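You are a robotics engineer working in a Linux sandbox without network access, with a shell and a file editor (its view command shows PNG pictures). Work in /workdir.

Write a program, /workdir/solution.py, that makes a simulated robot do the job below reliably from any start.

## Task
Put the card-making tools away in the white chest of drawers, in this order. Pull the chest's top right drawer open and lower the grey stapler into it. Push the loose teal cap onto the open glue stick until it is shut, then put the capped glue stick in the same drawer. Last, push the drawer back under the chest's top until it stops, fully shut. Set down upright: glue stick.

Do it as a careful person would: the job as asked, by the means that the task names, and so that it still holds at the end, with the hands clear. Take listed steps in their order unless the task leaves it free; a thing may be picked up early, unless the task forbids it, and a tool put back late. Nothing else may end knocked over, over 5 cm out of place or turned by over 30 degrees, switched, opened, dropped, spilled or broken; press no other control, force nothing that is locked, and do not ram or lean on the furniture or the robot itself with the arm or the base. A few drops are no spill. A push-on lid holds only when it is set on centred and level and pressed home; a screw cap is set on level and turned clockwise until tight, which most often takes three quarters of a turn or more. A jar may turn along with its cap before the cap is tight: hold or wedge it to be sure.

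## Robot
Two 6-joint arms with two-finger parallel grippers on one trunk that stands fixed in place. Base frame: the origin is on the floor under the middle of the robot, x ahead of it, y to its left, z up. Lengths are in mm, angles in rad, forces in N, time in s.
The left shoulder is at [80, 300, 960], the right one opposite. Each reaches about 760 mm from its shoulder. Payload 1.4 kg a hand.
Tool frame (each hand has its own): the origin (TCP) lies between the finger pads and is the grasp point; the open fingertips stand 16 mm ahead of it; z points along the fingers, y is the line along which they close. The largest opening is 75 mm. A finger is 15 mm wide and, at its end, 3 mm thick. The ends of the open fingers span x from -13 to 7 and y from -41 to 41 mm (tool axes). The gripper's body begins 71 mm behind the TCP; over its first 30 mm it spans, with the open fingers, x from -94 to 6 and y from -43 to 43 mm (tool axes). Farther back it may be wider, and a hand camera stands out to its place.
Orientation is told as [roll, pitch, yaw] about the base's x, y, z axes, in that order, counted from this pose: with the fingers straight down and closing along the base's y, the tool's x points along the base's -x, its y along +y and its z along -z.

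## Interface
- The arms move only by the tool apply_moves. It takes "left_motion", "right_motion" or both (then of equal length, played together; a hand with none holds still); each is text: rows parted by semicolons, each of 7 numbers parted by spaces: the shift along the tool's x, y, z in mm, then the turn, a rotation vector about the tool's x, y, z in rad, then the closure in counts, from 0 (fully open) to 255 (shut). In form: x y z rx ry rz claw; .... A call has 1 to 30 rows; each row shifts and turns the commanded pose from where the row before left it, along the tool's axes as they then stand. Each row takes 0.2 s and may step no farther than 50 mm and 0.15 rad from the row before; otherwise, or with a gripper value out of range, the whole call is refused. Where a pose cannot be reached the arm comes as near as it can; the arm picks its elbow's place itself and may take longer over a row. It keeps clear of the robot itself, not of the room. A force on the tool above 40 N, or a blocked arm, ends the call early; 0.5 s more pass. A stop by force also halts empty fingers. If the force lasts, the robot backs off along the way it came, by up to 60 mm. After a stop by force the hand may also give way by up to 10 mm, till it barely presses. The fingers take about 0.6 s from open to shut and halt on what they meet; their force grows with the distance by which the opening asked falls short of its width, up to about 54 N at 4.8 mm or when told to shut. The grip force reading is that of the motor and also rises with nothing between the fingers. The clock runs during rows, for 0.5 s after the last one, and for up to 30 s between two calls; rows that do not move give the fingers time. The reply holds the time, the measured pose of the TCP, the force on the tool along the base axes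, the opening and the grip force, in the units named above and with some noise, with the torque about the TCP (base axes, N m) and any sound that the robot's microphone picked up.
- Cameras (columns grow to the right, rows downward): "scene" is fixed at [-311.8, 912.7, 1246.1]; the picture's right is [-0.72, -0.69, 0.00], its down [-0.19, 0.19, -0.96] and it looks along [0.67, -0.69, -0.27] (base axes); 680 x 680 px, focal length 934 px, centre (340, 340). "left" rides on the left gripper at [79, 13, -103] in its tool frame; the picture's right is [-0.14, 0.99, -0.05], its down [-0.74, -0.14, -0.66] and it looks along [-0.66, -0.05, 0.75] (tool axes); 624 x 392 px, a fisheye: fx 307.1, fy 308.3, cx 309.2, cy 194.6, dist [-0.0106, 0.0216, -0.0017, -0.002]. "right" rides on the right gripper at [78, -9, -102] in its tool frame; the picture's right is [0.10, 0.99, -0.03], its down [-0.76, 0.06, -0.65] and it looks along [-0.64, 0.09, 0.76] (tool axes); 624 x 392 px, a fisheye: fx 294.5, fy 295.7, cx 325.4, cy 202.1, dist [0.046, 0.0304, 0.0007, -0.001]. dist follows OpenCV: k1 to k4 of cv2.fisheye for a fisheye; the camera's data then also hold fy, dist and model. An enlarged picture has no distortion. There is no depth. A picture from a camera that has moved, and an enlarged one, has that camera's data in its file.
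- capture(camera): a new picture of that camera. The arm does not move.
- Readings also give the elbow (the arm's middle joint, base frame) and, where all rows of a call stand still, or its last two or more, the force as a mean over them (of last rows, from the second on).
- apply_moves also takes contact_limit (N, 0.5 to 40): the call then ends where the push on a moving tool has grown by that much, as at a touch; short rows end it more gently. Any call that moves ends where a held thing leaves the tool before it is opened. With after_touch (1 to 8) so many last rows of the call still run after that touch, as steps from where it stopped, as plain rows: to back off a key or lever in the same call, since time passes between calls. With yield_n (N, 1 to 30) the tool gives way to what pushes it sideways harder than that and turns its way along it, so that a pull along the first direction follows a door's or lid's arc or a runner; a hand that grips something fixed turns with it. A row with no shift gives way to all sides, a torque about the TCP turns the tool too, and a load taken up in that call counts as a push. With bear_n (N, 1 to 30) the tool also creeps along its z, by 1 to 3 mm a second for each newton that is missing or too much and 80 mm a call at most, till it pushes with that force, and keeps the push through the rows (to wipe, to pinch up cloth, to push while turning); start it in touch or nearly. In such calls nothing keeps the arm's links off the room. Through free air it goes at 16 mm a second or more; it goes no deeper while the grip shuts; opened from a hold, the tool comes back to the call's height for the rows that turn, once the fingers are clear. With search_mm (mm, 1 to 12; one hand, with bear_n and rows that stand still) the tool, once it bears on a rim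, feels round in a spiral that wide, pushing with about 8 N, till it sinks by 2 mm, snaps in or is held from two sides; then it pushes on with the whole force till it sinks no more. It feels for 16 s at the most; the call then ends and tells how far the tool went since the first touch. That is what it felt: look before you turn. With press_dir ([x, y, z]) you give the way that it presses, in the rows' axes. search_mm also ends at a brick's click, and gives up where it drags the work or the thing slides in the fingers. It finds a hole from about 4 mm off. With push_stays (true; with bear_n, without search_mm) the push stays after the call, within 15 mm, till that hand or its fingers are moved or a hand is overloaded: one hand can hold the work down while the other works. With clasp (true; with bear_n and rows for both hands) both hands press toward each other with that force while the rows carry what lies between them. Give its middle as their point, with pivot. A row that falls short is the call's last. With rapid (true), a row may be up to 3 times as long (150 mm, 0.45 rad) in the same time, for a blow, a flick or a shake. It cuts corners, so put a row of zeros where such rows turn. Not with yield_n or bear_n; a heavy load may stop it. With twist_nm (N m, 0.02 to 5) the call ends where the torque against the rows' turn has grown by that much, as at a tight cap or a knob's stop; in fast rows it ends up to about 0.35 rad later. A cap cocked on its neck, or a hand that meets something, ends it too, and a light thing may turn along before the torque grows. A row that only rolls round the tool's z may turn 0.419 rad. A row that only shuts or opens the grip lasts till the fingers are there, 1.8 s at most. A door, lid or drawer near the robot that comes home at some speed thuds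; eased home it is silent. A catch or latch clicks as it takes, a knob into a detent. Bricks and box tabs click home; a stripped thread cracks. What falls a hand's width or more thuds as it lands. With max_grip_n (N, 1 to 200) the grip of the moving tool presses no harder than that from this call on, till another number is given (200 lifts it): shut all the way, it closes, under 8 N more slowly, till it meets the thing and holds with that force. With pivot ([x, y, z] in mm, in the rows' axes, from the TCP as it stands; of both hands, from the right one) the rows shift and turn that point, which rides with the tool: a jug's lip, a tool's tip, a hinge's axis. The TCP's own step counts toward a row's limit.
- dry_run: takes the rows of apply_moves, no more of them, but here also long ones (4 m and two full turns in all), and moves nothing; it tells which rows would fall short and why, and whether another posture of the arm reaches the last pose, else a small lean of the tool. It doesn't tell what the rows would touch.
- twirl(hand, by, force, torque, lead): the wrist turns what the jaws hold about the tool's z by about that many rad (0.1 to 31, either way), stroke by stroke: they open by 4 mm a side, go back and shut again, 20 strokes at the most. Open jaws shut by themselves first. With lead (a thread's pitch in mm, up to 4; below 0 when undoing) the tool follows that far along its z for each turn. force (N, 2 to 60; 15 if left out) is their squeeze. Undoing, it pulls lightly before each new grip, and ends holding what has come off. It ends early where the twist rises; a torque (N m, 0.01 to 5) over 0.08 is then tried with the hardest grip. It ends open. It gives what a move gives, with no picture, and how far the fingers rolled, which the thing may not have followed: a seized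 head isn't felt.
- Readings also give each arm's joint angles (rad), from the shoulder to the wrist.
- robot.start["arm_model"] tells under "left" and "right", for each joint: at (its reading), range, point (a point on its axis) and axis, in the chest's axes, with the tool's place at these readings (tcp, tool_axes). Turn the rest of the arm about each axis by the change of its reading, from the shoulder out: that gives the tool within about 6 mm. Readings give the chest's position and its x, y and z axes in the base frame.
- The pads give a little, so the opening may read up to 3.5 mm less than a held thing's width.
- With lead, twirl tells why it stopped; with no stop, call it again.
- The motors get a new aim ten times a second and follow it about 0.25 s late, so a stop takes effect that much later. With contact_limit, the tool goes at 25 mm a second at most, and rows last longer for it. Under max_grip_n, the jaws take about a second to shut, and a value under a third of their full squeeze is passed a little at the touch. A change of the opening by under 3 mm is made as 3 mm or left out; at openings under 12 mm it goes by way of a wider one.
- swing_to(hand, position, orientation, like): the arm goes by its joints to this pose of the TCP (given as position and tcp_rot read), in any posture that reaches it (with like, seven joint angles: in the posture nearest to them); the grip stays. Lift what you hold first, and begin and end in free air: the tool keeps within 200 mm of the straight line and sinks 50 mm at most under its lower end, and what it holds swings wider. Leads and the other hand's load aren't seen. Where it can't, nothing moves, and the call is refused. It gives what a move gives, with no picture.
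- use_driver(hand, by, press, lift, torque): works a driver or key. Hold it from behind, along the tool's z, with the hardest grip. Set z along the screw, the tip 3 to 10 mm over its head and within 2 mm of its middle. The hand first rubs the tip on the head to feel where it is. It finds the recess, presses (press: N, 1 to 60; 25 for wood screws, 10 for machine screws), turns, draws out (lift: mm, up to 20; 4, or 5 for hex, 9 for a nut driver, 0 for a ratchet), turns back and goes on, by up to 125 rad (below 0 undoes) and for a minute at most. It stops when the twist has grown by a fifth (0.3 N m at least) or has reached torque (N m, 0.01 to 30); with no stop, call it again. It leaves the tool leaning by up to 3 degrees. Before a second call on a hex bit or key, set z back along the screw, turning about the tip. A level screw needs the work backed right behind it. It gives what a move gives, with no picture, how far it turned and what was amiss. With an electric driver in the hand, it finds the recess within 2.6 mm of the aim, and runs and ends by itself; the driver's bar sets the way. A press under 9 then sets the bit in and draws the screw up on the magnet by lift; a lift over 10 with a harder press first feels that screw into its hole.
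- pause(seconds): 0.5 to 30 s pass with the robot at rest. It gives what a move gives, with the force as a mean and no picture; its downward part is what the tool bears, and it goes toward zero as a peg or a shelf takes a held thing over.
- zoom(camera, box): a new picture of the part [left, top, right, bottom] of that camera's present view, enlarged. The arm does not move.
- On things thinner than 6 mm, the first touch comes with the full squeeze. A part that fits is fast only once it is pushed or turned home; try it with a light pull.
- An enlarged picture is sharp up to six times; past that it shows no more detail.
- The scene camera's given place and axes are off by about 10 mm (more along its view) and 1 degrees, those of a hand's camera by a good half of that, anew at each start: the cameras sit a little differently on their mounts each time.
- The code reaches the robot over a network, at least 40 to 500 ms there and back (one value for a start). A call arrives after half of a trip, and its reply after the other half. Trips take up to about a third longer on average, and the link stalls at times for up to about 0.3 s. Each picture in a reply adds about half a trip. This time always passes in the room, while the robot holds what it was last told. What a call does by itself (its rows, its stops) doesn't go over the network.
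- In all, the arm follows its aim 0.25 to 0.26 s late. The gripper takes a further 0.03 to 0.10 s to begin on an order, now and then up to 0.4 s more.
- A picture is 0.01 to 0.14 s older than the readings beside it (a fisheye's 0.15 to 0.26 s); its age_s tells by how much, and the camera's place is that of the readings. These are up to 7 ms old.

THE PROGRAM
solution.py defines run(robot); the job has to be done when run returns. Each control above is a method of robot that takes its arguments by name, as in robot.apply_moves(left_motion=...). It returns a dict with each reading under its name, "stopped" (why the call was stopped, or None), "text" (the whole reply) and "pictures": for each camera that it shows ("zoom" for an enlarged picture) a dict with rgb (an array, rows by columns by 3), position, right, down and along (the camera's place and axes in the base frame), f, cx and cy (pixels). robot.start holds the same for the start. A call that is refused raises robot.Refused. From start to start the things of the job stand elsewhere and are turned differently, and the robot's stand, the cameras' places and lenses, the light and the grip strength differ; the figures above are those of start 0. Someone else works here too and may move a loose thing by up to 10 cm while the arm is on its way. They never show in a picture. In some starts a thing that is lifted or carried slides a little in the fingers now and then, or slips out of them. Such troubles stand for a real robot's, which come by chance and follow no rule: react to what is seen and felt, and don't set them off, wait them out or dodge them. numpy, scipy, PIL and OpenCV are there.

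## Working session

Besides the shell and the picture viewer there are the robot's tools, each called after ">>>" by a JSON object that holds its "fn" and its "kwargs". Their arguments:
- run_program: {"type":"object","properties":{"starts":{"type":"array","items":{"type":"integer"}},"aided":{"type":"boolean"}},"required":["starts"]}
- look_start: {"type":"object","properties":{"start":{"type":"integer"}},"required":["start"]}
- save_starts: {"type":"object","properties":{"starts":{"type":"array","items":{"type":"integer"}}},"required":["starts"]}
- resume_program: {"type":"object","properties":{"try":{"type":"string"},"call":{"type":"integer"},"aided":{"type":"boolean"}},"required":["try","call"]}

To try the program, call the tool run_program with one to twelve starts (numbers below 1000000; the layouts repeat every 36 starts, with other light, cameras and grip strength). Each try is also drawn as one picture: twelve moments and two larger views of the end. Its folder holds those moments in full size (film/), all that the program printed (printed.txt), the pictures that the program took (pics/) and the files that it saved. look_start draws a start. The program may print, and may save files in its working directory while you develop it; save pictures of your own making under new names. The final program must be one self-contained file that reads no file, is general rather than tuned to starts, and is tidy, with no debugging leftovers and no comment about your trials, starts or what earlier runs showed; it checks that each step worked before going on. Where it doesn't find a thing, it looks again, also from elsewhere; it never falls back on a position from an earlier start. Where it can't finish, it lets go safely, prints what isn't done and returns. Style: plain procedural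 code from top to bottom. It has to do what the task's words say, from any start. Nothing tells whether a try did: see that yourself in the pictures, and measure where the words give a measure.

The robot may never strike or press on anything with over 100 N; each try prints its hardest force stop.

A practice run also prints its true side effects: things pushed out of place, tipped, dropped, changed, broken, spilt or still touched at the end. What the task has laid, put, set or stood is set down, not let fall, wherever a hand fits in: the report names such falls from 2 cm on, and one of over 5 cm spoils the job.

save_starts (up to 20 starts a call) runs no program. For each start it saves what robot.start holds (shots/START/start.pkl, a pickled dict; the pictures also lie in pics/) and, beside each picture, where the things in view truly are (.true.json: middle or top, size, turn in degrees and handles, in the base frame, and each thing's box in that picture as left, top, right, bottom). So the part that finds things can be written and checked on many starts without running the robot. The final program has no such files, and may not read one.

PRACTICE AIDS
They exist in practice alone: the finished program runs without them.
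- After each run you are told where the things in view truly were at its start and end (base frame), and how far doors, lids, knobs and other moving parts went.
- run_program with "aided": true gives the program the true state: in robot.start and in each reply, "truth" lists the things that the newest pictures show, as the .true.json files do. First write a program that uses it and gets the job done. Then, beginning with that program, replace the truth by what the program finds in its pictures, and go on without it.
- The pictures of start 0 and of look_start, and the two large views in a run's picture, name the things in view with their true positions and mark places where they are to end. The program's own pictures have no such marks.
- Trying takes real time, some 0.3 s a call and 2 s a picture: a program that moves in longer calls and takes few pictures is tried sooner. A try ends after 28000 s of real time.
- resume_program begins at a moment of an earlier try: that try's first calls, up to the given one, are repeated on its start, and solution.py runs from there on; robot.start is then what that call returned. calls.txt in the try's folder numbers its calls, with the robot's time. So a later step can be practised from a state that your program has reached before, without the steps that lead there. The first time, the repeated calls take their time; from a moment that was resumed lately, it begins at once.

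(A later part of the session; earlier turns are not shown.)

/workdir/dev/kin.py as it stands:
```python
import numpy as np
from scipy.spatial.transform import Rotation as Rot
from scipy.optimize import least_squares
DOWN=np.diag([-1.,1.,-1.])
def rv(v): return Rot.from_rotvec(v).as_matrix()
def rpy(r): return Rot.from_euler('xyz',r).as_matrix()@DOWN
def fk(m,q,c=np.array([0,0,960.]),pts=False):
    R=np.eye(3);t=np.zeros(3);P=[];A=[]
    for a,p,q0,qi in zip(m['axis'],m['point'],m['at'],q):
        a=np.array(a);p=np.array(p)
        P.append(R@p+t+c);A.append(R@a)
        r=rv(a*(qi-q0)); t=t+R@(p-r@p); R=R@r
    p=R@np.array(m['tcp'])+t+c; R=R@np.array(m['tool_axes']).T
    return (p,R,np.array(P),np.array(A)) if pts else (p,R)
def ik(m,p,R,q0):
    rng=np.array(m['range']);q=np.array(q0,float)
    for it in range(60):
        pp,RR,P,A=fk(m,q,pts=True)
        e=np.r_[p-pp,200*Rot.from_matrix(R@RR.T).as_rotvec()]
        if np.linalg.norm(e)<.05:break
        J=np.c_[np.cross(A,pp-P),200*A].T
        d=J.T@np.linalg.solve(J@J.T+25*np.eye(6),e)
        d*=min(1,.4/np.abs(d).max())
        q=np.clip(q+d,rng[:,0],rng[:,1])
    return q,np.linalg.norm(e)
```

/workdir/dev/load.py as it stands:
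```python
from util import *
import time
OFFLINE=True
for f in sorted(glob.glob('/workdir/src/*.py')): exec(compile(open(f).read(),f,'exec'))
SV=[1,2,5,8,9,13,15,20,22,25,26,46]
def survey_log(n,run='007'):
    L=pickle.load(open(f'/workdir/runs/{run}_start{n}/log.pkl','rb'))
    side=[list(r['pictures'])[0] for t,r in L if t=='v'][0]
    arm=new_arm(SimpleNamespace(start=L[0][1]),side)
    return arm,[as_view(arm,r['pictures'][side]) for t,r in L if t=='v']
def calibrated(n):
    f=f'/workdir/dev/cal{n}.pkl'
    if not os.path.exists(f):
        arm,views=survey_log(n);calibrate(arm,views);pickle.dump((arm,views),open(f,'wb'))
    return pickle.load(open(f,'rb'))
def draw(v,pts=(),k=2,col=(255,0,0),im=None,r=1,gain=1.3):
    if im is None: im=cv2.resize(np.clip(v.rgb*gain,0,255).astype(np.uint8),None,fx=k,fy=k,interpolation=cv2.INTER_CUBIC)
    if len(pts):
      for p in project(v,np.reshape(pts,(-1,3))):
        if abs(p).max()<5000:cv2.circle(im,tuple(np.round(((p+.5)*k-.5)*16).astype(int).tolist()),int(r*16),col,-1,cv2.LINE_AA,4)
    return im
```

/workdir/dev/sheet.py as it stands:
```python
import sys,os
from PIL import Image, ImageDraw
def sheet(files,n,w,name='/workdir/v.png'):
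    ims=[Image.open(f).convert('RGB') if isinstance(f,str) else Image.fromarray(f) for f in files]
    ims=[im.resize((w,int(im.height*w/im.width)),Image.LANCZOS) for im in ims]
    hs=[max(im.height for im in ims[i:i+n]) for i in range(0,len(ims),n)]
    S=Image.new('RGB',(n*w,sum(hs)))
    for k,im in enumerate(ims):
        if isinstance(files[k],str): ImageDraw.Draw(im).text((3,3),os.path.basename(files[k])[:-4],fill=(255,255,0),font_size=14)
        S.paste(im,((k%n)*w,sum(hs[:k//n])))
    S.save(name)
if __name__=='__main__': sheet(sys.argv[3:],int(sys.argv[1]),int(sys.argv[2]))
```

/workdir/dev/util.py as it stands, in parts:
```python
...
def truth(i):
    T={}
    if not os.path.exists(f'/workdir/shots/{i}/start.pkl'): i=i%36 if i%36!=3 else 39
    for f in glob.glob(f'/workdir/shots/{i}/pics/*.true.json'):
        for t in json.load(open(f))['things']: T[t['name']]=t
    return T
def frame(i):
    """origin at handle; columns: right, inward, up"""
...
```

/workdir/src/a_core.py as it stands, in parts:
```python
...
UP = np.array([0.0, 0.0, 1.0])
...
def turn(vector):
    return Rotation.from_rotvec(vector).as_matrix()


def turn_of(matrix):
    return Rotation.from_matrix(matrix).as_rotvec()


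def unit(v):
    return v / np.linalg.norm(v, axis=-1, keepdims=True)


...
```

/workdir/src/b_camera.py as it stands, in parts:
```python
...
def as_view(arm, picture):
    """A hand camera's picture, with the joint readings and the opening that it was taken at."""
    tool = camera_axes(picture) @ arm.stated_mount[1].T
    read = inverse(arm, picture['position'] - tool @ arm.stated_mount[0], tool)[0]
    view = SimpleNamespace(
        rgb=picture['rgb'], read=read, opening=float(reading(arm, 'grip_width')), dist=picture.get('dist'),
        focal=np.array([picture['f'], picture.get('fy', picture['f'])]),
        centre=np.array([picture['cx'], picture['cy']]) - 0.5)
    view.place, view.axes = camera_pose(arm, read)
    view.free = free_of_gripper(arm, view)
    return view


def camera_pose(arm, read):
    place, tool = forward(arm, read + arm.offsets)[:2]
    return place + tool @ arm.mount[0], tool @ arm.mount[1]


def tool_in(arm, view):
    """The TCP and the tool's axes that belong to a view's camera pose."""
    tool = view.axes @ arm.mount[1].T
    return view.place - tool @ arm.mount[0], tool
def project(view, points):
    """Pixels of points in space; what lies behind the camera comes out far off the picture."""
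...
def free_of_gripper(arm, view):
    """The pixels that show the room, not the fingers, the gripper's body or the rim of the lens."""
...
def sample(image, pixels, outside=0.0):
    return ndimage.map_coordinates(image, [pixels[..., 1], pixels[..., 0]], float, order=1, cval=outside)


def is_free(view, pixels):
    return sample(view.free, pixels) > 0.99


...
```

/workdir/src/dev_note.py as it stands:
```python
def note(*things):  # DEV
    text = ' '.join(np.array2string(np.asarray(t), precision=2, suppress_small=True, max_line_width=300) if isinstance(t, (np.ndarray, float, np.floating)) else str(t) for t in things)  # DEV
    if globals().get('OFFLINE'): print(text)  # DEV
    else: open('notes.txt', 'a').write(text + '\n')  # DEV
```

View /workdir/start0/pics/000_scene.png

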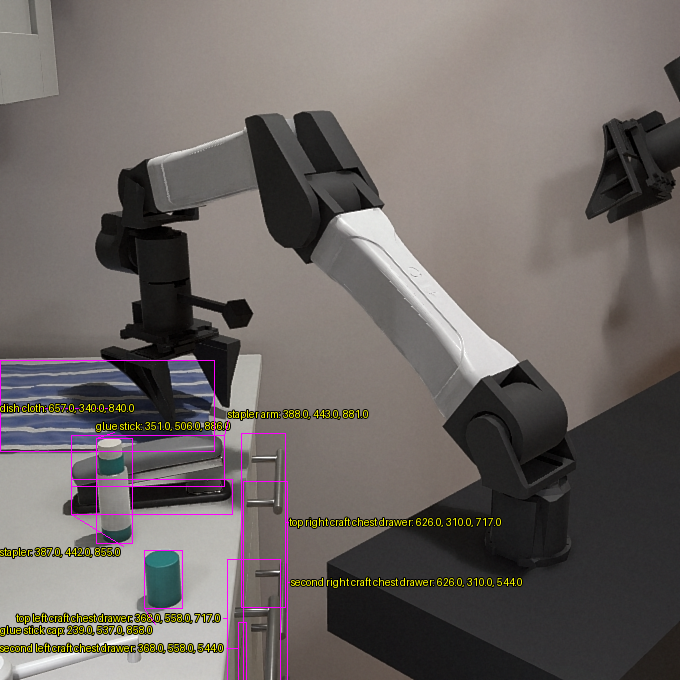

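View /workdir/v.png

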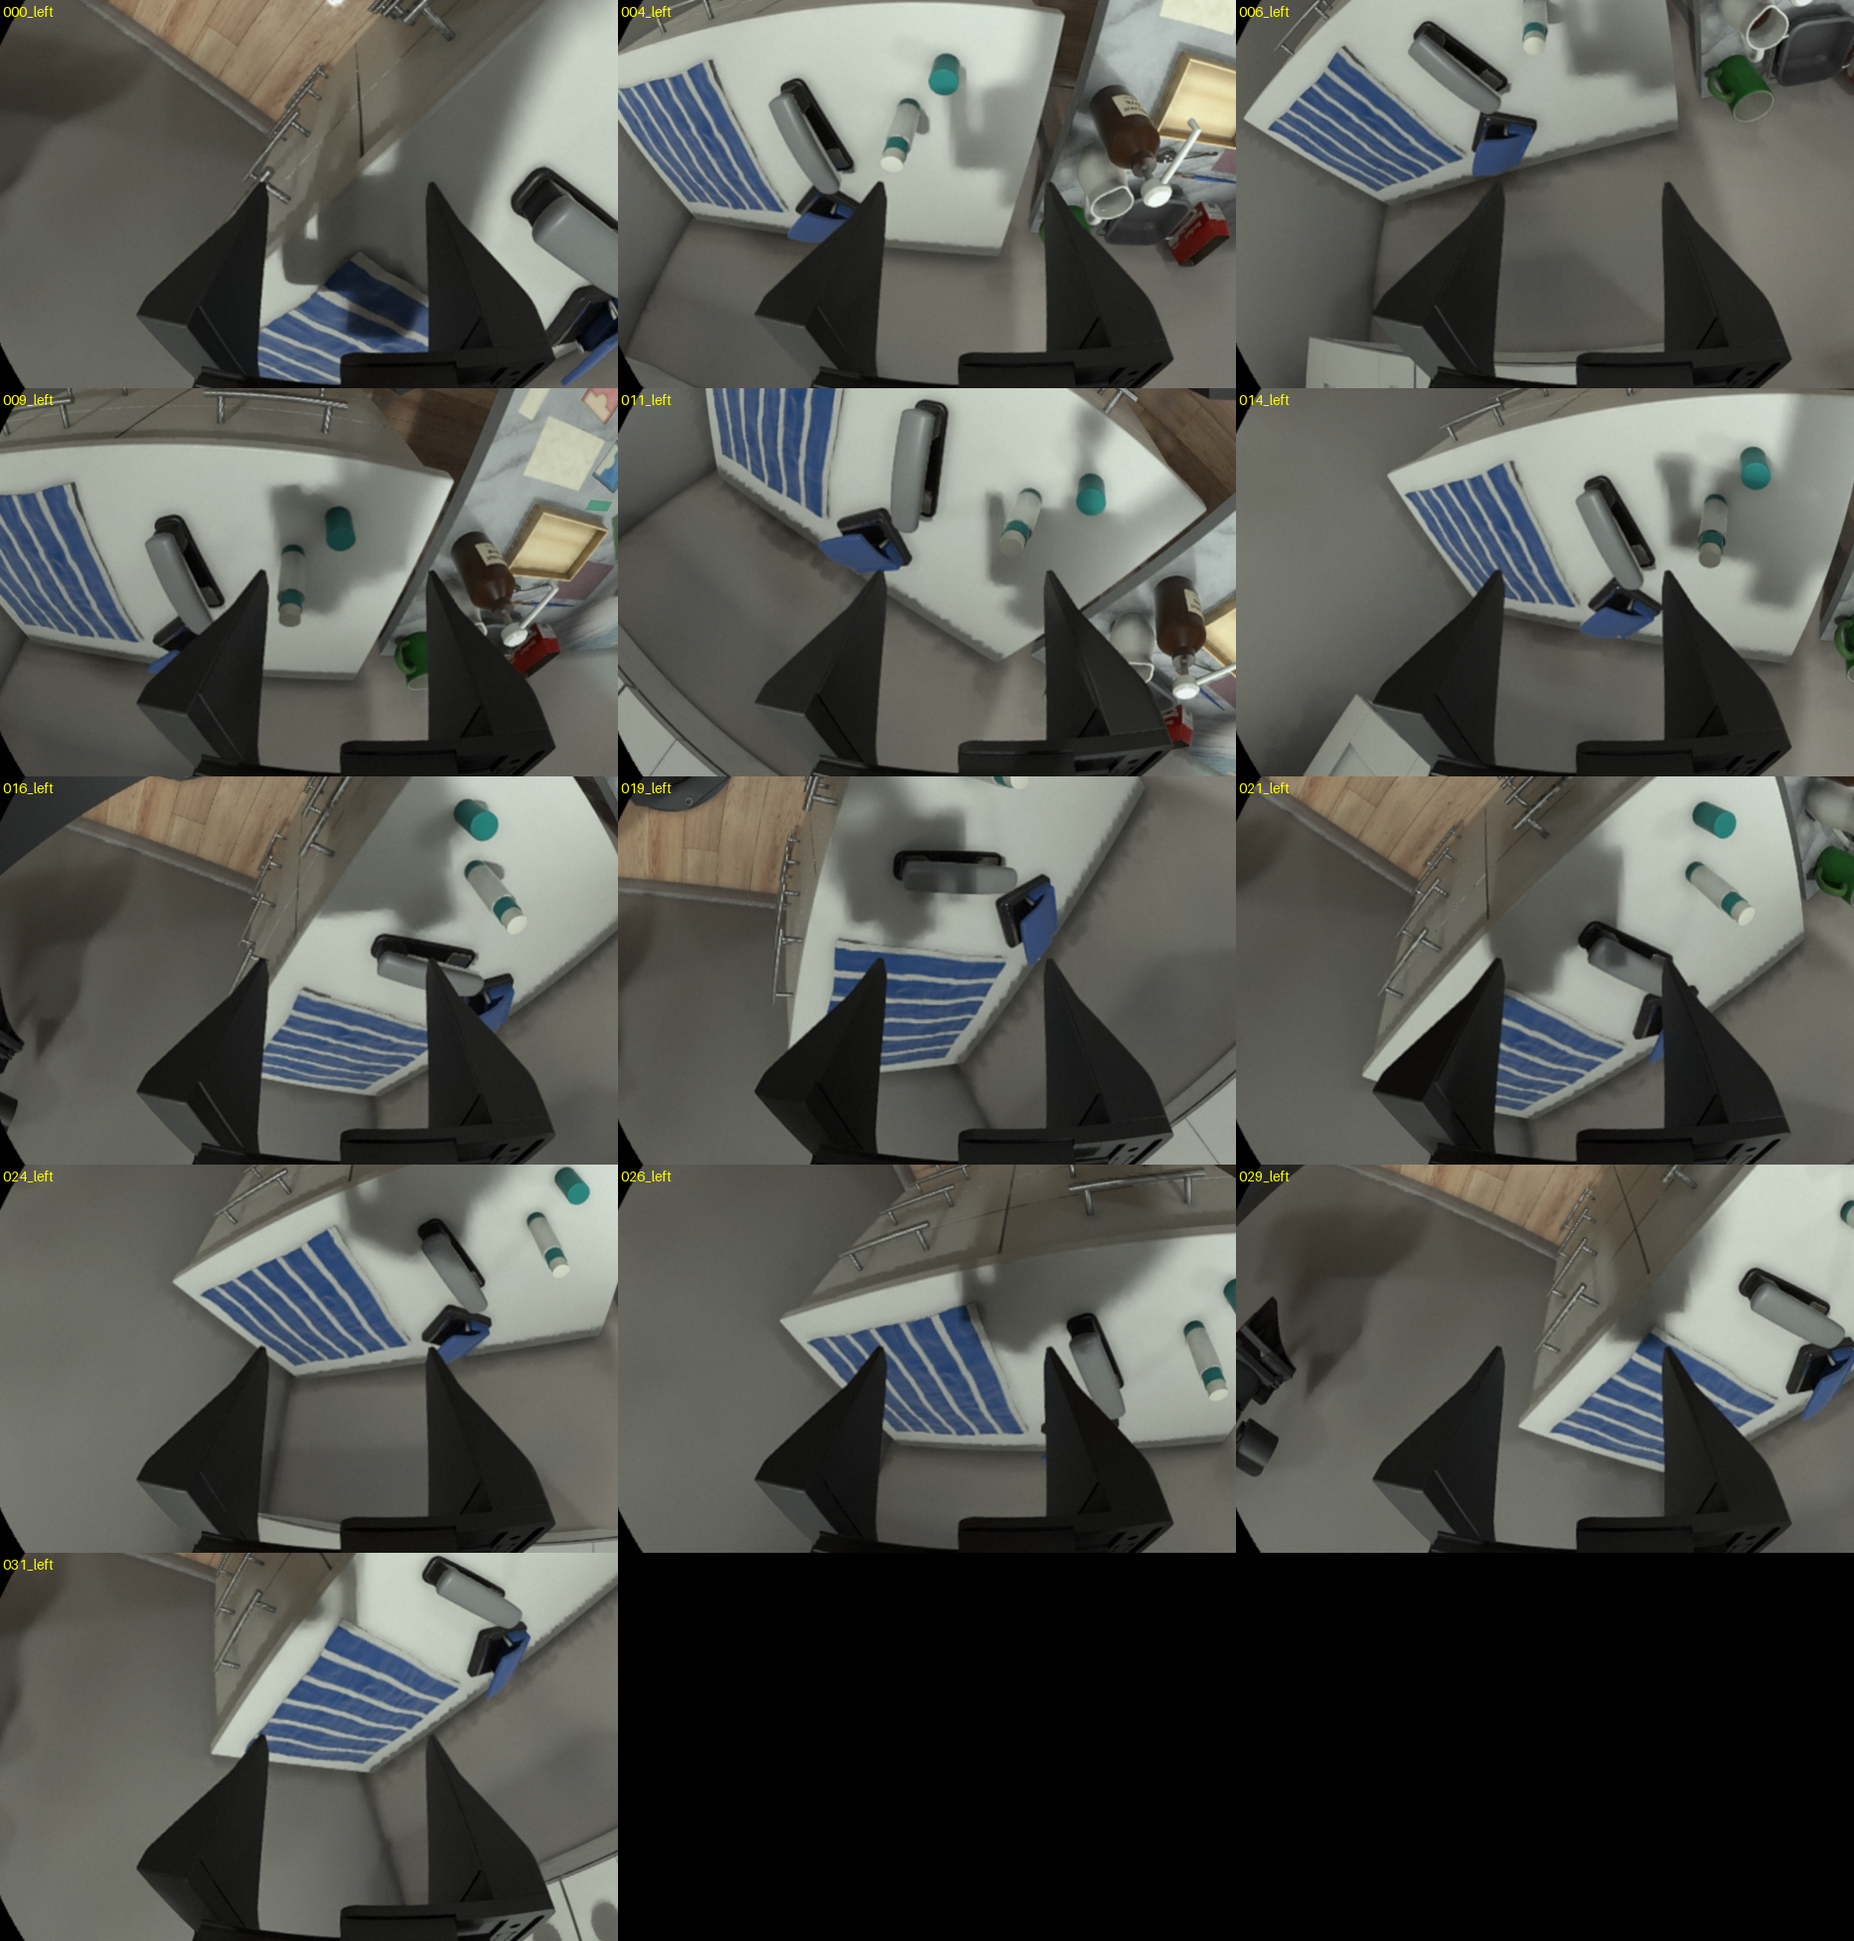

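```bash
cd /workdir && ls runs/*/pics/*zoom*.png | head -30; python - <<'E'
import sys;sys.path.insert(0,'dev')
from util import *
T=truth(0)
for k in T: print(T[k])
E
```

```text
runs/005_start1/pics/007_zoom.png
runs/005_start1/pics/008_zoom.png
runs/005_start1/pics/009_zoom.png
runs/005_start1/pics/041_zoom.png
runs/005_start1/pics/043_zoom.png
runs/005_start1/pics/046_zoom.png
{'name': 'top right craft chest drawer', 'centre': [626.0, 310.0, 717.0], 'handles': [[498.0, 178.0, 733.0]], 'moves': 'slides', 'axis': [-0.69, -0.72, 0.0], 'now': 0.0, 'shut_open': [0.0, 333.0], 'box': [131, 14, 222, 172]}
{'name': 'stapler', 'centre': [387.0, 442.0, 855.0], 'size': [150.0, 38.0, 32.0], 'yaw': 55.0, 'tilt': 0, 'foot_top_z': [839.0, 872.0], 'box': [457, -139, 646, 67]}
{'name': 'glue stick', 'centre': [351.0, 506.0, 886.0], 'size': [26.0, 26.0, 93.0], 'yaw': -15.0, 'tilt': 0, 'foot_top_z': [839.0, 933.0]}
{'name': 'dish cloth', 'centre': [657.0, 340.0, 840.0], 'corners': [[868.0, 351.0, 840.0], [641.0, 550.0, 842.0], [436.0, 326.0, 841.0], [663.0, 126.0, 841.0]], 'top_z': 843.0, 'own_corners': [[436.0, 326.0, 841.0], [663.0, 126.0, 841.0], [868.0, 351.0, 840.0], [641.0, 550.0, 842.0]], 'lies_open': 1.0, 'box': [239, 21, 556, 347]}
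{'name': 'stapler arm', 'centre': [388.0, 443.0, 881.0], 'handles': [[364.0, 410.0, 896.0]], 'moves': 'turns', 'axis': [0.82, -0.58, 0.0], 'pivot': [421.0, 490.0, 863.0], 'now': -0.0, 'shut_open': [0.0, 9.0], 'box': [571, -92, 647, 67]}
{'name': 'hole punch lever', 'centre': [590.0, 581.0, 895.0], 'handles': [[572.0, 563.0, 909.0]], 'moves': 'turns', 'axis': [0.72, -0.69, 0.0], 'pivot': [616.0, 608.0, 872.0], 'now': -0.0, 'shut_open': [0.0, 16.0], 'box': [586, 215, 662, 293]}
{'name': 'hole punch', 'centre': [597.0, 588.0, 858.0], 'size': [111.0, 101.0, 37.0], 'yaw': -44.0, 'tilt': 0, 'foot_top_z': [839.0, 876.0], 'box': [554, 143, 658, 283]}
{'name': 'top left craft chest drawer', 'centre': [368.0, 558.0, 717.0], 'handles': [[240.0, 426.0, 733.0]], 'moves': 'slides', 'axis': [-0.69, -0.72, 0.0], 'now': 0.0, 'shut_open': [0.0, 333.0]}
{'name': 'second right craft chest drawer', 'centre': [626.0, 310.0, 544.0], 'handles': [[498.0, 178.0, 560.0]], 'moves': 'slides', 'axis': [-0.69, -0.72, 0.0], 'now': 0.0, 'shut_open': [0.0, 333.0], 'box': [180, -2, 248, 102]}
{'name': 'glue stick cap', 'centre': [239.0, 537.0, 858.0], 'size': [27.0, 27.0, 36.0], 'yaw': -54.0, 'tilt': 0, 'foot_top_z': [839.0, 876.0]}
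{'name': 'second left craft chest drawer', 'centre': [368.0, 558.0, 544.0], 'handles': [[240.0, 426.0, 560.0]], 'moves': 'slides', 'axis': [-0.69, -0.72, 0.0], 'now': 0.0, 'shut_open': [0.0, 333.0], 'box': [328, -159, 401, -105]}
```

```bash
cd /workdir && python dev/sheet.py 3 450 runs/005_start1/pics/*zoom*.png
```

```text
(no output)
```

View /workdir/v.png

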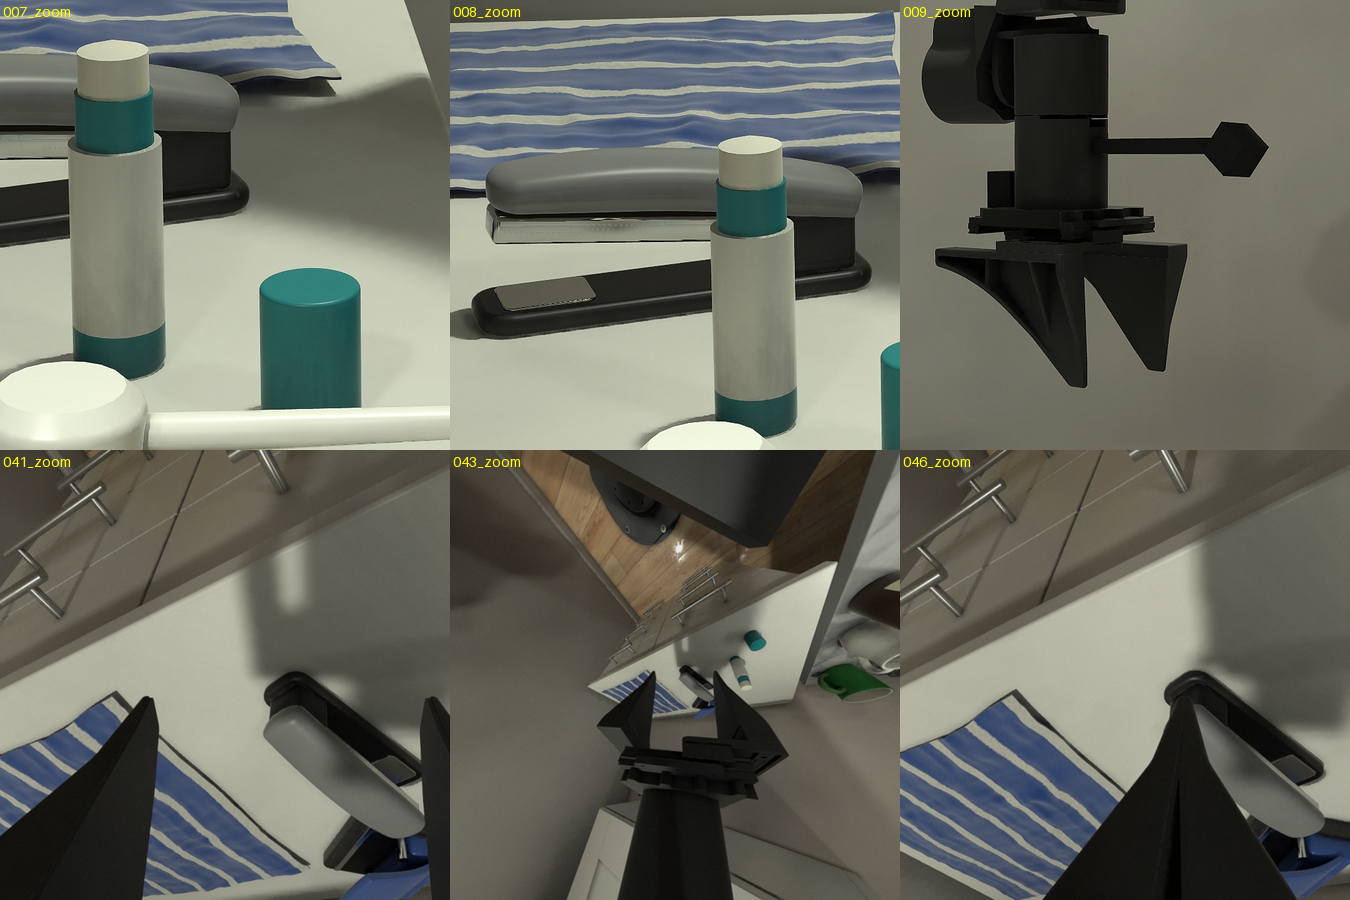

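```bash
cd /workdir && python - <<'E'
import re
s=open('src/b_camera.py').read()
s=s.replace("""    view.free = free_of_gripper(arm, view)
    return view

""","""    view.free = free_of_gripper(arm, view)
    view.light, view.teal = colour_maps(view.rgb)
    return view


def colour_maps(rgb):
    \"\"\"How light each pixel is (as a logarithm) and how teal (about 0.6 for the cap, 0 for grey).\"\"\"
    red, green, blue = np.moveaxis(cv2.GaussianBlur(rgb.astype(np.float32), (0, 0), 0.6), 2, 0)
    teal = (np.minimum(green, blue) - red - 0.5 * np.abs(green - blue)) / (np.maximum(green, blue) + 12)
    return np.log((red + green + blue) / 3 + 12), teal

""",1)
open('src/b_camera.py','w').write(s)
E
cat > src/c_find.py <<'E'


# ---------------------------------------------------------------- fitting shapes to pictures

def nearest_edges(image, pixels, outward, reach):
    """How far outward from each pixel the image falls most steeply, and by how much it falls there."""
    steps = np.arange(-reach - 3, reach + 3.1, 0.25)
    along = outward[:, ::-1] * [1, -1]
    line = pixels[:, None] + steps[:, None] * outward[:, None]
    profile = np.mean([sample(image, line + k * along[:, None], np.nan) for k in (-1, 0, 1)], 0)
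    fall = np.nan_to_num(-ndimage.gaussian_filter1d(profile, 2.5, order=1) * 10)[:, 12:-12]
    best = (fall * (1 - 0.4 * (steps[12:-12] / reach) ** 2)).argmax(1)
    return steps[12:-12][best], fall[np.arange(len(best)), best]


def fit_outline(views, outline, start, spread, reaches):
    """Move a shape onto the edges that the views show. Returns its values and the share of it that is seen.

    outline(values, view) lists curves, each with an image that is higher inside and with a point inside.
    spread tells how far the values may be from start; reaches, how far (mm) edges are sought in each round.
    Each view may shift a little, for the play in the joints.
    """
    start, spread = np.array(start, float), np.array(spread, float)
    count = len(start)
    state = np.zeros(count + 2 * len(views))
    for reach in reaches:
        values = start + state[:count] * spread
        rows, misses, weights = [], [], []
        for number, view in enumerate(views):
            own = slice(count + 2 * number, count + 2 * number + 2)
            play = 0.0015 * view.focal[0]
            nudged = [outline(values + step, view) for step in np.diag(spread) / 1000]
            for k, (image, points, inside) in enumerate(outline(values, view)):
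                pixels = project(view, points)
                outward = unit(np.gradient(pixels, axis=0)[:, ::-1] * [1, -1] + 1e-9)
                outward *= np.sign(((pixels - project(view, inside)) * outward).sum(1, keepdims=True))
                span = max(1.5, reach * view.focal[0] / np.linalg.norm(points.mean(0) - view.place))
                shifted = pixels + state[own] * play
                miss, fall = nearest_edges(image, shifted, outward, span)
                row = np.zeros((len(points), len(state)))
                row[:, :count] = ((project(view, np.array([n[k][1] for n in nudged])) - pixels) * outward).sum(2).T * 1000
                row[:, own] = outward * play
                shown = is_free(view, shifted - 2 * outward) & is_free(view, shifted + 2 * outward)
                rows.append(row[shown] / (span / 3))
                misses.append(miss[shown] / (span / 3))
                weights.append(np.clip(fall[shown] / 0.1 - 0.4, 0, 1))
        rows, misses, weights = np.vstack(rows), np.concatenate(misses), np.concatenate(weights)
        step = np.zeros(len(state))
        for _ in range(8):
            trust = weights / (1 + (misses - rows @ step) ** 2) ** 1.5 / 3
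            step = np.linalg.solve(rows.T * trust @ rows + np.eye(len(state)), rows.T @ (trust * misses) - state)
        state += step
    seen = (weights * (np.abs(misses - rows @ step) < 2)).sum() / max(len(weights), 20)
    return start + state[:count] * spread, seen


def shown_at(view, image, points):
    """What an image shows at points in space; NaN where the view doesn't reach them."""
    pixels = project(view, points)
    return np.where(is_free(view, pixels), sample(image, pixels), np.nan)


def agreed(layers, share=0.5, least=2):
    """The value that this share of the layers stay under; NaN where too few of them have one."""
    layers = np.sort(layers, axis=0)
    count = np.isfinite(layers).sum(0)
    value = np.take_along_axis(layers, np.round(share * np.maximum(count - 1, 0)).astype(int)[None], 0)[0]
    return np.where(count >= least, value, np.nan)


def grid(*spans):
    return np.stack(np.meshgrid(*spans, indexing='ij'), -1).astype(float)


# ---------------------------------------------------------------- finding the chest

# The chest's own axes: x to the right as one faces it, y inward, z up, from the top's front right corner.
TOP_SIZE = np.array([725.0, 430.0])


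def chest_at(values):
    x, y, z, yaw, width = values
    return SimpleNamespace(corner=np.array([x, y, z]), axes=turn(yaw * UP), yaw=yaw, width=width)


def in_room(chest, points):
    return chest.corner + np.asarray(points, float) @ chest.axes.T


def on_chest(chest, points):
    return (points - chest.corner) @ chest.axes


def top_outline(values, view):
    chest = chest_at(values)
    front = np.linspace([-15, 0, 0], [15 - chest.width, 0, 0], 30)
    side = np.linspace([0, 15, 0], [0, 0.8 * TOP_SIZE[1], 0], 14)
    middle = in_room(chest, [-chest.width / 2, TOP_SIZE[1] / 2, 0])
    edges = (front, [0, 5, 0]), (side, [-5, 0, 0]), (side - [chest.width, 0, 0], [5, 0, 0])
    return [(view.light, in_room(chest, edge), in_room(chest, edge + inward)) for edge, inward in edges]


def find_chest(arm, views):
    """The chest's top: a light rectangle whose edges lie at the same place in all views."""
    cell, half = 6.0, 150
    span = np.arange(-half, half + 1) * cell
    wide, deep = np.round(TOP_SIZE / cell).astype(int)
    best = (0, None)
    for height in range(800, 900, 20):
        floor = grid(span, span, [height])[:, :, 0] + arm.points[0] * [1, 1, 0]
        slopes = np.array([np.gradient(shown_at(view, cv2.blur(view.light, (3, 3)), floor)) for view in views])
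        slopes = np.nan_to_num(agreed(slopes)).transpose(1, 2, 0)
        slopes /= np.maximum(np.linalg.norm(slopes, axis=2, keepdims=True), 0.12)
        for yaw in np.radians(np.arange(-180, 180, 1.5)):
            axes = turn(yaw * UP)[:2, :2]
            back = np.c_[axes[::-1, ::-1], half - axes[::-1, ::-1] @ [half, half]]
            turned = cv2.warpAffine(slopes @ axes, back, slopes.shape[:2], flags=cv2.WARP_INVERSE_MAP + cv2.INTER_LINEAR)
            sides = cv2.boxFilter(turned[..., 0], -1, (deep, 3), anchor=(0, 1), normalize=False)
            front = cv2.boxFilter(turned[..., 1], -1, (3, wide), anchor=(1, wide - 1), normalize=False)
            score = front[wide:] - sides[wide:] + sides[:-wide]
            score[:, :half] = 0
            if score.max() > best[0]:
                corner = (np.unravel_index(score.argmax(), score.shape) + np.array([wide - half, -half])) * cell
                best = (score.max(), [*(arm.points[0][:2] + axes @ corner), height, yaw, TOP_SIZE[0]])
    if best[1] is None:
        return None
    values, seen = fit_outline(views, top_outline, best[1], [10, 10, 15, 0.03, 15], (14, 8, 4, 3))
    note('chest', best[0], np.array(best[1]), values, seen)  # DEV
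    return chest_at(values) if seen > 0.5 else None
E
sed -i 's/^    return pickle.load(open(f,.rb.))$/    arm,views=pickle.load(open(f,"rb"))\n    for v in views: v.light,v.teal=colour_maps(v.rgb)\n    return arm,views/' dev/load.py
cat > dev/t12.py <<'E'
from load import *
for n in SV:
    arm,views=calibrated(n);h,F=frame(n);t=time.time()
    c=find_chest(arm,views)
    if c: print(n,on_chest(c,h),np.degrees(turn_of(F.T@c.axes))[2].round(2),round(time.time()-t,1));pickle.dump(c,open(f'/workdir/dev/chest{n}.pkl','wb'))
E
cd dev && python t12.py
```

```text
chest 468.82 [670.59  81.34 800.    -0.73 725.  ] [643.78  99.88 822.18  -0.73 679.35] 0.83
1 [-121.92  -26.57  -97.18] 0.03 1.5
chest 582.12 [713.05  95.49 840.    -0.68 725.  ] [721.93  93.68 837.84  -0.68 735.46] 0.98
2 [-203.61  -32.08 -105.84] -0.41 1.4
chest 569.51 [  76.75 -911.8   840.     -2.46  725.  ] [  74.91 -916.44  837.01   -2.46  738.46] 0.95
5 [-199.13  -30.04 -101.01] 0.78 1.4
chest 584.54 [696.5   79.38 840.    -0.79 725.  ] [695.91  78.14 840.1   -0.79 725.18] 0.98
8 [-160.13  -23.48 -110.1 ] 0.02 1.4
chest 451.22 [772.76 215.05 820.    -0.79 725.  ] [732.95 227.39 839.93  -0.79 676.98] 0.95
9 [-126.61  -42.34  -99.93] 0.25 1.4
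chest 516.82 [700.12 -71.08 840.    -0.92 725.  ] [718.56 -74.78 830.55  -0.9  738.63] 0.98
13 [-200.02  -32.68 -100.55] -0.66 1.4
chest 513.5 [ 182.73 -886.15  840.     -2.28  725.  ] [ 185.12 -894.62  840.32   -2.27  740.11] 0.98
15 [-208.83  -20.79 -102.32] 1.49 1.5
chest 571.93 [ 137.81 -895.05  840.     -2.3   725.  ] [ 143.25 -913.4   839.12   -2.28  737.68] 0.96
20 [-198.29  -34.16 -102.12] 0.53 1.6
chest 501.21 [649.73  32.81 840.    -0.79 725.  ] [660.11  29.79 831.35  -0.78 740.77] 0.94
22 [-181.32  -17.61 -104.35] -0.12 1.7
chest 549.17 [613.78 661.22 840.    -0.05 725.  ] [611.5  660.86 844.13  -0.06 734.26] 0.93
25 [-177.89  -15.5  -106.13] -1.34 1.7
chest 436.61 [  39.32 -903.49  860.     -2.46  725.  ] [  48.36 -932.04  848.47   -2.45  738.46] 0.74
26 [-191.65  -21.51 -106.47] -0.0 1.6
chest 467.32 [658.11  49.78 800.    -0.79 725.  ] [615.4   73.6  827.99  -0.8  667.5 ] 0.88
46 [-102.85  -17.78 -102.99] 0.29 1.6
```

```bash
cd /workdir/dev && cat > t13.py <<'E'
from load import *
ims=[]
for n in SV:
    arm,views=calibrated(n);c=pickle.load(open(f'/workdir/dev/chest{n}.pkl','rb'))
    P=in_room(c,grid(np.arange(-820,100,1.5),np.arange(520,-80,-1.5),[0])[:,:,0].transpose(1,0,2))
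    im=np.nan_to_num(np.stack([agreed([shown_at(v,v.rgb[...,k],P) for v in views]) for k in range(3)],-1)).astype(np.uint8).copy()
    for x in (0,-c.width):
        for y in (0,200,430): cv2.circle(im,(int((x+820)/1.5),int((520-y)/1.5)),2,(255,0,0),-1)
    cv2.putText(im,str(n),(5,20),0,.7,(255,255,0),2);ims.append(im)
sheet(ims,3,614)
E
python t13.py
```

```text
(no output)
```

View /workdir/v.png

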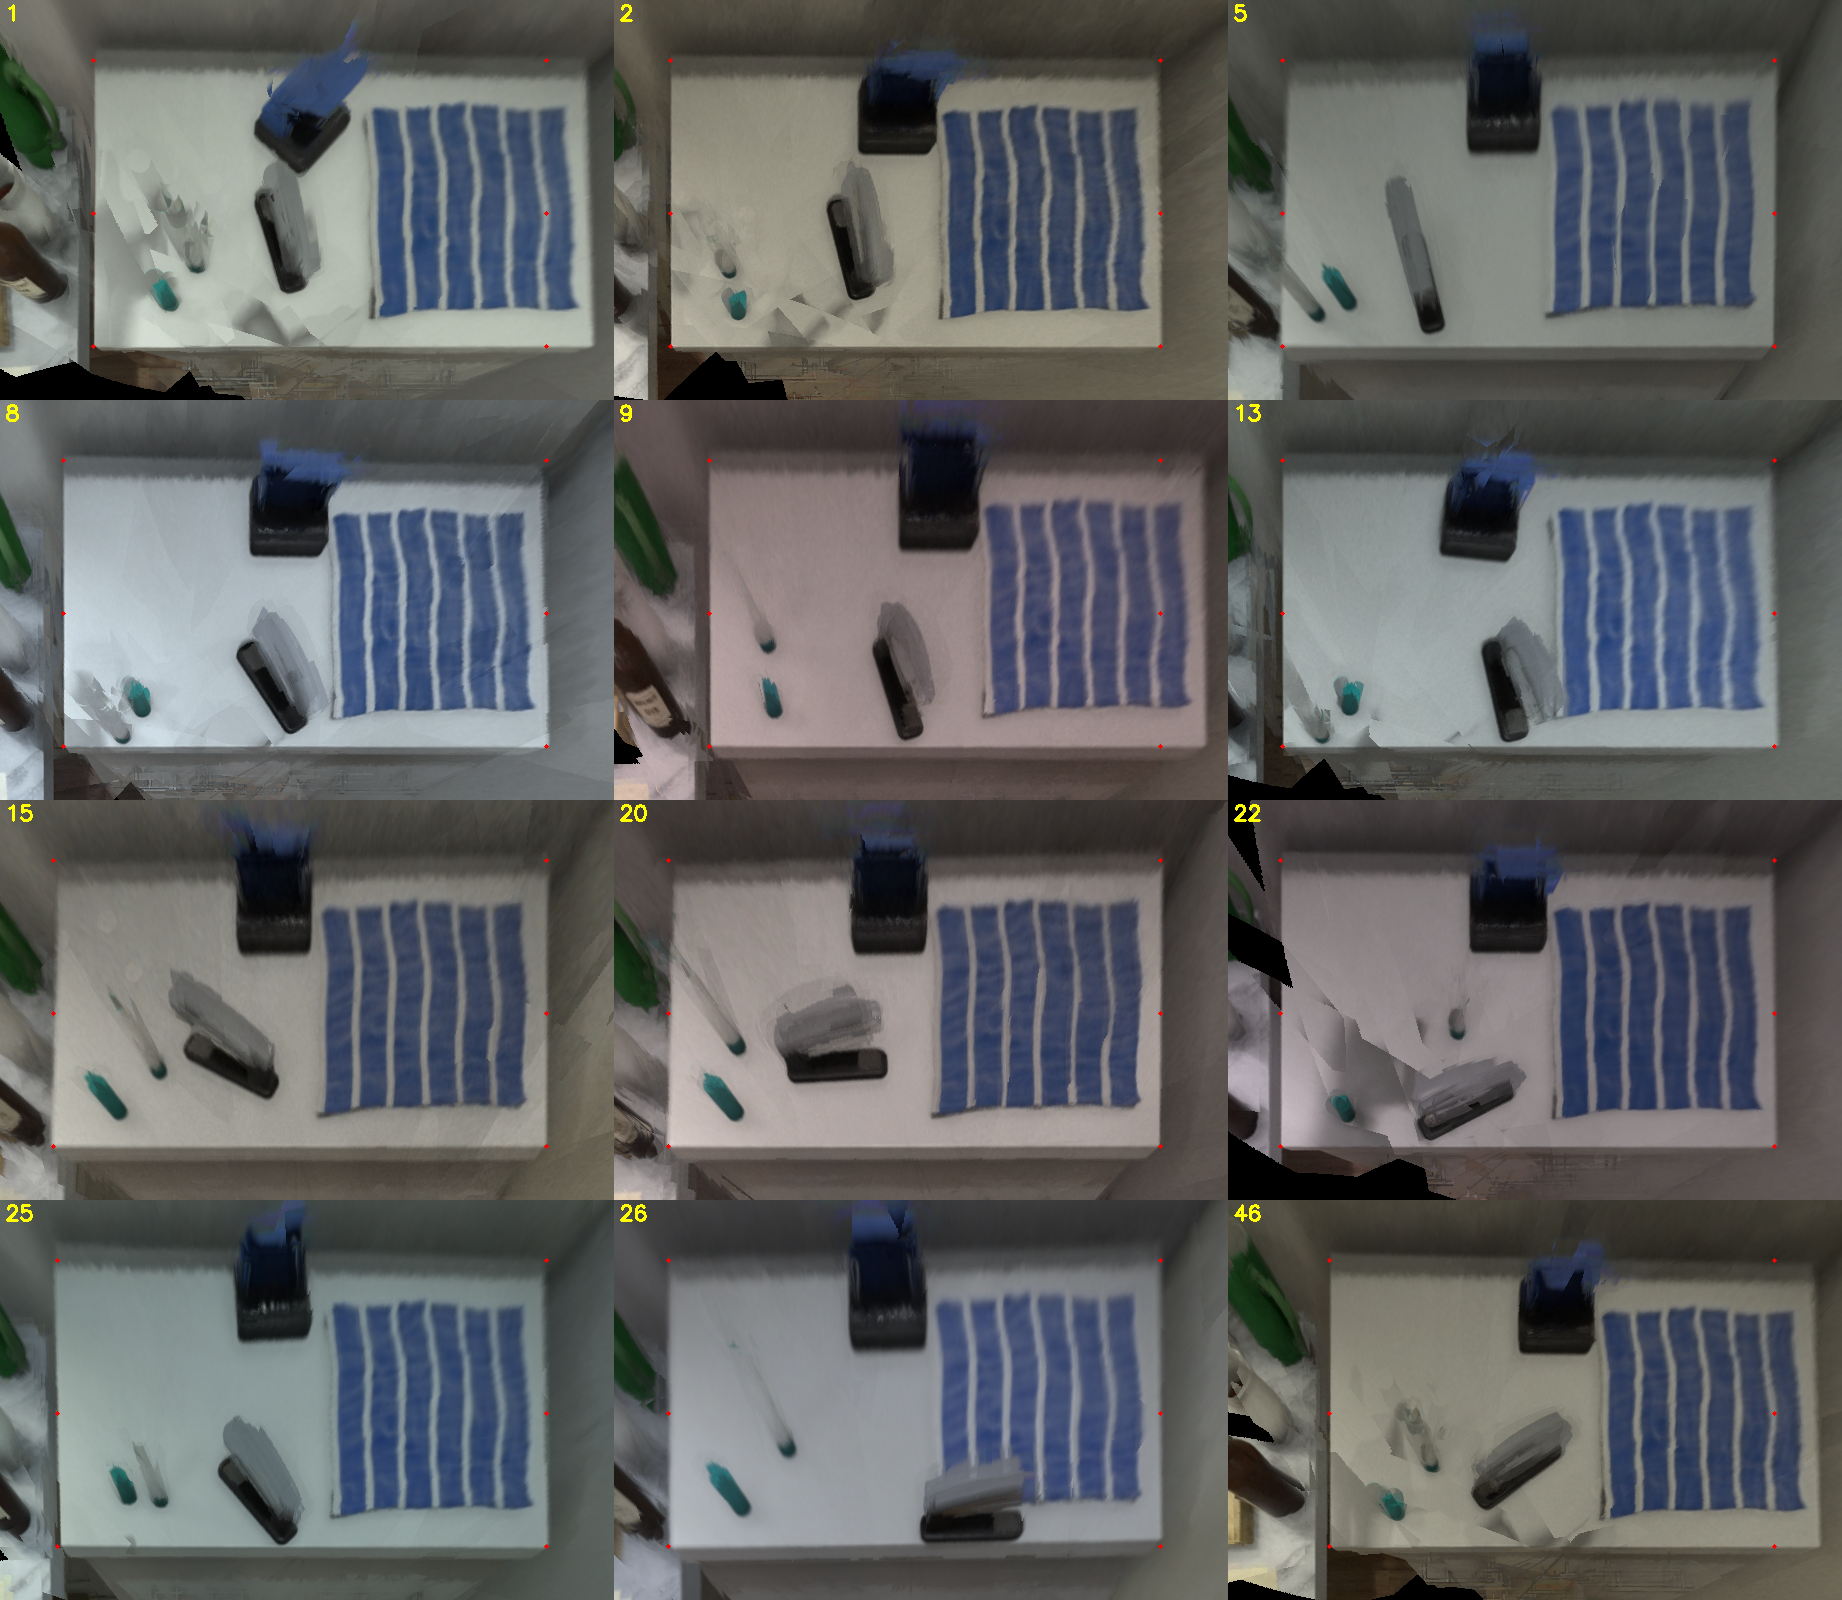

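```bash
cd /workdir && python - <<'E'
s=open('src/c_find.py').read()
s=s.replace("TOP_SIZE = np.array([725.0, 430.0])","TOP_SIZE = np.array([738.0, 435.0])")
s=s.replace("""        slopes = np.array([np.gradient(shown_at(view, cv2.blur(view.light, (3, 3)), floor)) for view in views])
""","""        slopes = np.array([np.gradient(shown_at(view, image, floor)) for view, image in zip(views, plain)])
""")
s=s.replace("""    best = (0, None)
    for height""","""    plain = [np.where(cv2.dilate(view.colourful, np.ones((7, 7))) > 0.45, np.nan, view.light) for view in views]
    best = (0, None)
    for height""")
s=s.replace("[10, 10, 15, 0.03, 15]","[10, 10, 15, 0.03, 3]")
s+='''

# ---------------------------------------------------------------- finding the glue stick and its cap

# Bands from the foot up: bottom, top and radius as shares of the open stick's height, and whether teal.
FOOT, BODY = (0, 0.115, 0.138, True), (0.115, 0.70, 0.139, False)
OPEN_STICK = FOOT, BODY, (0.70, 0.87, 0.118, True), (0.87, 1, 0.107, False)
SHUT_STICK = FOOT, BODY, (0.70, 1.09, 0.143, True)
CAP = (0, 0.39, 0.143, True),


def round_outline(bands):
    """The outline of a round thing's teal bands. Values: the foot's place, the size and the axis' slope."""
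    def outline(values, view):
        foot, size, axis = values[:3], values[3], unit(np.r_[values[4:6], 1])
        toward = view.place - foot
        toward = toward - toward @ axis * axis
        ahead, aside = unit(toward), unit(np.cross(axis, toward))
        curves = []
        for number, (bottom, top, radius, teal) in enumerate(bands):
            if not teal:
                continue

            def ring(height, angles, radius=radius):
                height, angles = (a[:, None] for a in np.broadcast_arrays(height, angles))
                return foot + size * (height * axis + radius * (np.cos(angles) * ahead + np.sin(angles) * aside))

            rim = np.arccos(min(0.9, radius * size / np.linalg.norm(toward)))
            arc = np.linspace(-0.7, 0.7, 9) * rim
            heights = np.linspace(bottom, top, int((top - bottom) * 30) + 3)[1:-1]
            upper = ring(top, arc, bands[number + 1][2]) if number + 1 < len(bands) else ring(top, arc + np.pi, radius - 0.004)
            middle = ring([(bottom + top) / 2], 0)
            curves += [(view.teal, ring(bottom, arc), ring(top, arc)), (view.teal, upper, ring(bottom, arc))]
            curves += [(view.teal, ring(heights, side * rim), middle) for side in (-1, 1)]
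        return curves
    return outline


def find_round(views, bands, feet, sizes):
    """The best fit of a round, upright thing that stands on one of these places, or None."""
    feet = feet.reshape(-1, 3)
    best = (0.12, None)
    for size in sizes:
        scores = []
        for view in views:
            ahead = unit((view.place - feet) * [1, 1, 0])
            aside = np.cross(UP, ahead)
            inside, outside = [], []
            for bottom, top, radius, teal in bands:
                middle = feet + size * (bottom + top) / 2 * UP
                (inside if teal else outside).append(middle + size * radius * ahead)
            inside.append(feet + 4 * UP + size * bands[0][2] * ahead)
            (inside if teal else outside).append(feet + size * (top * UP - radius * ahead / 2))
            outside.append(feet + (size * bands[0][2] + 7) * ahead)
            beside = [middle + side * (size * radius + 6) * aside for side in (-1, 1)]
            inside, outside, beside = (shown_at(view, view.teal, np.array(p)) for p in (inside, outside, beside))
            scores.append(np.minimum(inside, 0.4).min(0) - np.fmax(np.r_[outside, beside], 0).mean(0) * 2)
        score = np.nan_to_num(agreed(scores, least=min(len(views), 1 + len(views) // 4)))
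        if score.max() > best[0]:
            best = (score.max(), np.r_[feet[score.argmax()], size, 0, 0])
    if best[1] is None:
        return None
    values, seen = fit_outline(views, round_outline(bands), best[1], [6, 6, 3, 6, 1e-3, 1e-3], (7, 4, 2, 1))
    note('round', len(bands), best[0], values, seen)  # DEV
    return values if seen > 0.5 else None


# ---------------------------------------------------------------- finding the stapler

STAPLER = np.array([150.0, 38.0, 58.0])


def find_stapler(views, floor):
    """The middle of the stapler's foot and its direction, or None: a long grey back over a black base.

    floor is a grid of points, 3 mm apart, on the surface that it stands on.
    """
    dark, grey = [], []
    for view in views:
        table = shown_at(view, view.light, floor)
        if np.isfinite(table).sum() < 500:
            continue
        shade = view.light - np.nanpercentile(table, 85)
        plain = np.clip(4 - 10 * view.colourful, 0, 1)
        black, dull = np.clip(-2 * shade - 1.4, 0, 1) * plain, np.clip(-6 * shade - 0.7, 0, 1) * plain
        dark.append(shown_at(view, 0.6 * black + 0.4 * dull, floor + 6 * UP))
        grey.append(shown_at(view, dull - 0.7 * black, floor + 48 * UP))
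    if not dark:
        return None
    dark, grey = (np.nan_to_num(agreed(layers, 0.35, 1), nan=0.25).astype(np.float32) for layers in (dark, grey))
    offsets = grid(*[np.arange(-96, 97, 3)] * 2)
    best = (0.5, None)
    for yaw in np.radians(np.arange(0, 180, 2)):
        along, across = np.moveaxis(np.abs(offsets @ turn(yaw * UP)[:2, :2]), 2, 0)
        score = 0
        for image, length, width in ((dark, 148, 38), (grey, 140, 36)):
            core = np.clip(0.5 - np.maximum(along - length / 2, across - width / 2) / 3, 0, 1)
            around = np.clip(4.5 - np.maximum(along - length / 2, across - width / 2) / 3, 0, 1) - core
            score = score + cv2.filter2D(image, -1, core / core.sum() - around / around.sum())
        if score.max() > best[0]:
            steps = unit(np.array([floor[1, 0], floor[0, 1]]) - floor[0, 0])
            place = floor[np.unravel_index(score.argmax(), score.shape)]
            best = (score.max(), (place, np.cos(yaw) * steps[0] + np.sin(yaw) * steps[1]))
    note('stapler', best[0], *(best[1] or ()))  # DEV
    return best[1]


def top_grid(chest):
    return in_room(chest, grid(np.arange(-chest.width, 0, 3), np.arange(-30, TOP_SIZE[1], 3), [0])[:, :, 0])
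'''
open('src/c_find.py','w').write(s)
s=open('src/b_camera.py').read()
s=s.replace("view.light, view.teal = colour_maps(view.rgb)","view.light, view.teal, view.colourful = colour_maps(view.rgb)")
s=s.replace('''"""How light each pixel is (as a logarithm) and how teal (about 0.6 for the cap, 0 for grey)."""''','''"""How light each pixel is (as a logarithm), how teal and how colourful (both 0 for grey)."""''')
s=s.replace("""    return np.log((red + green + blue) / 3 + 12), teal
""","""    colourful = np.ptp([red, green, blue], axis=0) / (np.max([red, green, blue], axis=0) + 12)
    return np.log((red + green + blue) / 3 + 12), teal, colourful
""")
open('src/b_camera.py','w').write(s)
E
sed -i 's/v.light,v.teal=/v.light,v.teal,v.colourful=/' dev/load.py
cat > dev/t12.py <<'E'
from load import *
OFFLINE=False
N=[]
def note(*a):N.append(a)
for n in SV:
    arm,views=calibrated(n);h,F=frame(n);t=time.time();N.clear()
    L=pickle.load(open(f'/workdir/runs/007_start{n}/log.pkl','rb'));T={t['name']:t for _,r in L for t in r.get('truth',[])}
    c=find_chest(arm,views);pickle.dump(c,open(f'/workdir/dev/chest{n}.pkl','wb'))
    G=top_grid(c);s=find_round(views,OPEN_STICK,G,(84,90,96));k=find_round(views,CAP,G,(90,));st=find_stapler(views,G)
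    tr=lambda name:((np.array(T[name]['centre'])-h)@F)*[1,1,0]
    print(n,'W%.0f %.2f'%(c.width,N[0][-1]),'stick',(on_chest(c,s[:3])-tr('glue stick')).round(1),'%.1f/%d %.2f %.2f'%(s[3],T['glue stick']['size'][2],N[1][2],N[1][-1]),'cap',(on_chest(c,k[:3])-tr('glue stick cap')).round(1),'%.1f %.2f %.2f'%(k[3],N[2][2],N[2][-1]),
      'stap',(on_chest(c,st[0])-tr('stapler')).round(0)[:2],round((np.degrees(np.arctan2(st[1][1],st[1][0]))-T['stapler']['yaw']+90)%180-90),'%.2f'%N[3][1],round(time.time()-t,1))
E
cd dev && python t12.py
```

```text
chest 539.14 [688.87  56.8  820.    -0.73 738.  ] [688.65  58.57 824.54  -0.73 738.68] 0.93
round 4 0.26 [330.81 534.54 832.69  91.76   0.    -0.  ] 0.72
round 1 0.35 [263.82 522.37 832.48  91.81   0.     0.  ] 0.99
stapler 1.12 [440.64 475.9  824.54] [0.43 0.9  0.  ]Traceback (most recent call last):
  File "/workdir/dev/t12.py", line 11, in <module>
    print(n,'W%.0f %.2f'%(c.width,N[0][-1]),'stick',(on_chest(c,s[:3])-tr('glue stick')).round(1),'%.1f/%d %.2f %.2f'%(s[3],T['glue stick']['size'][2],N[1][2],N[1][-1]),'cap',(on_chest(c,k[:3])-tr('glue stick cap')).round(1),'%.1f %.2f %.2f'%(k[3],N[2][2],N[2][-1]),
                                  ~^^^
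IndexError: list index out of range
```

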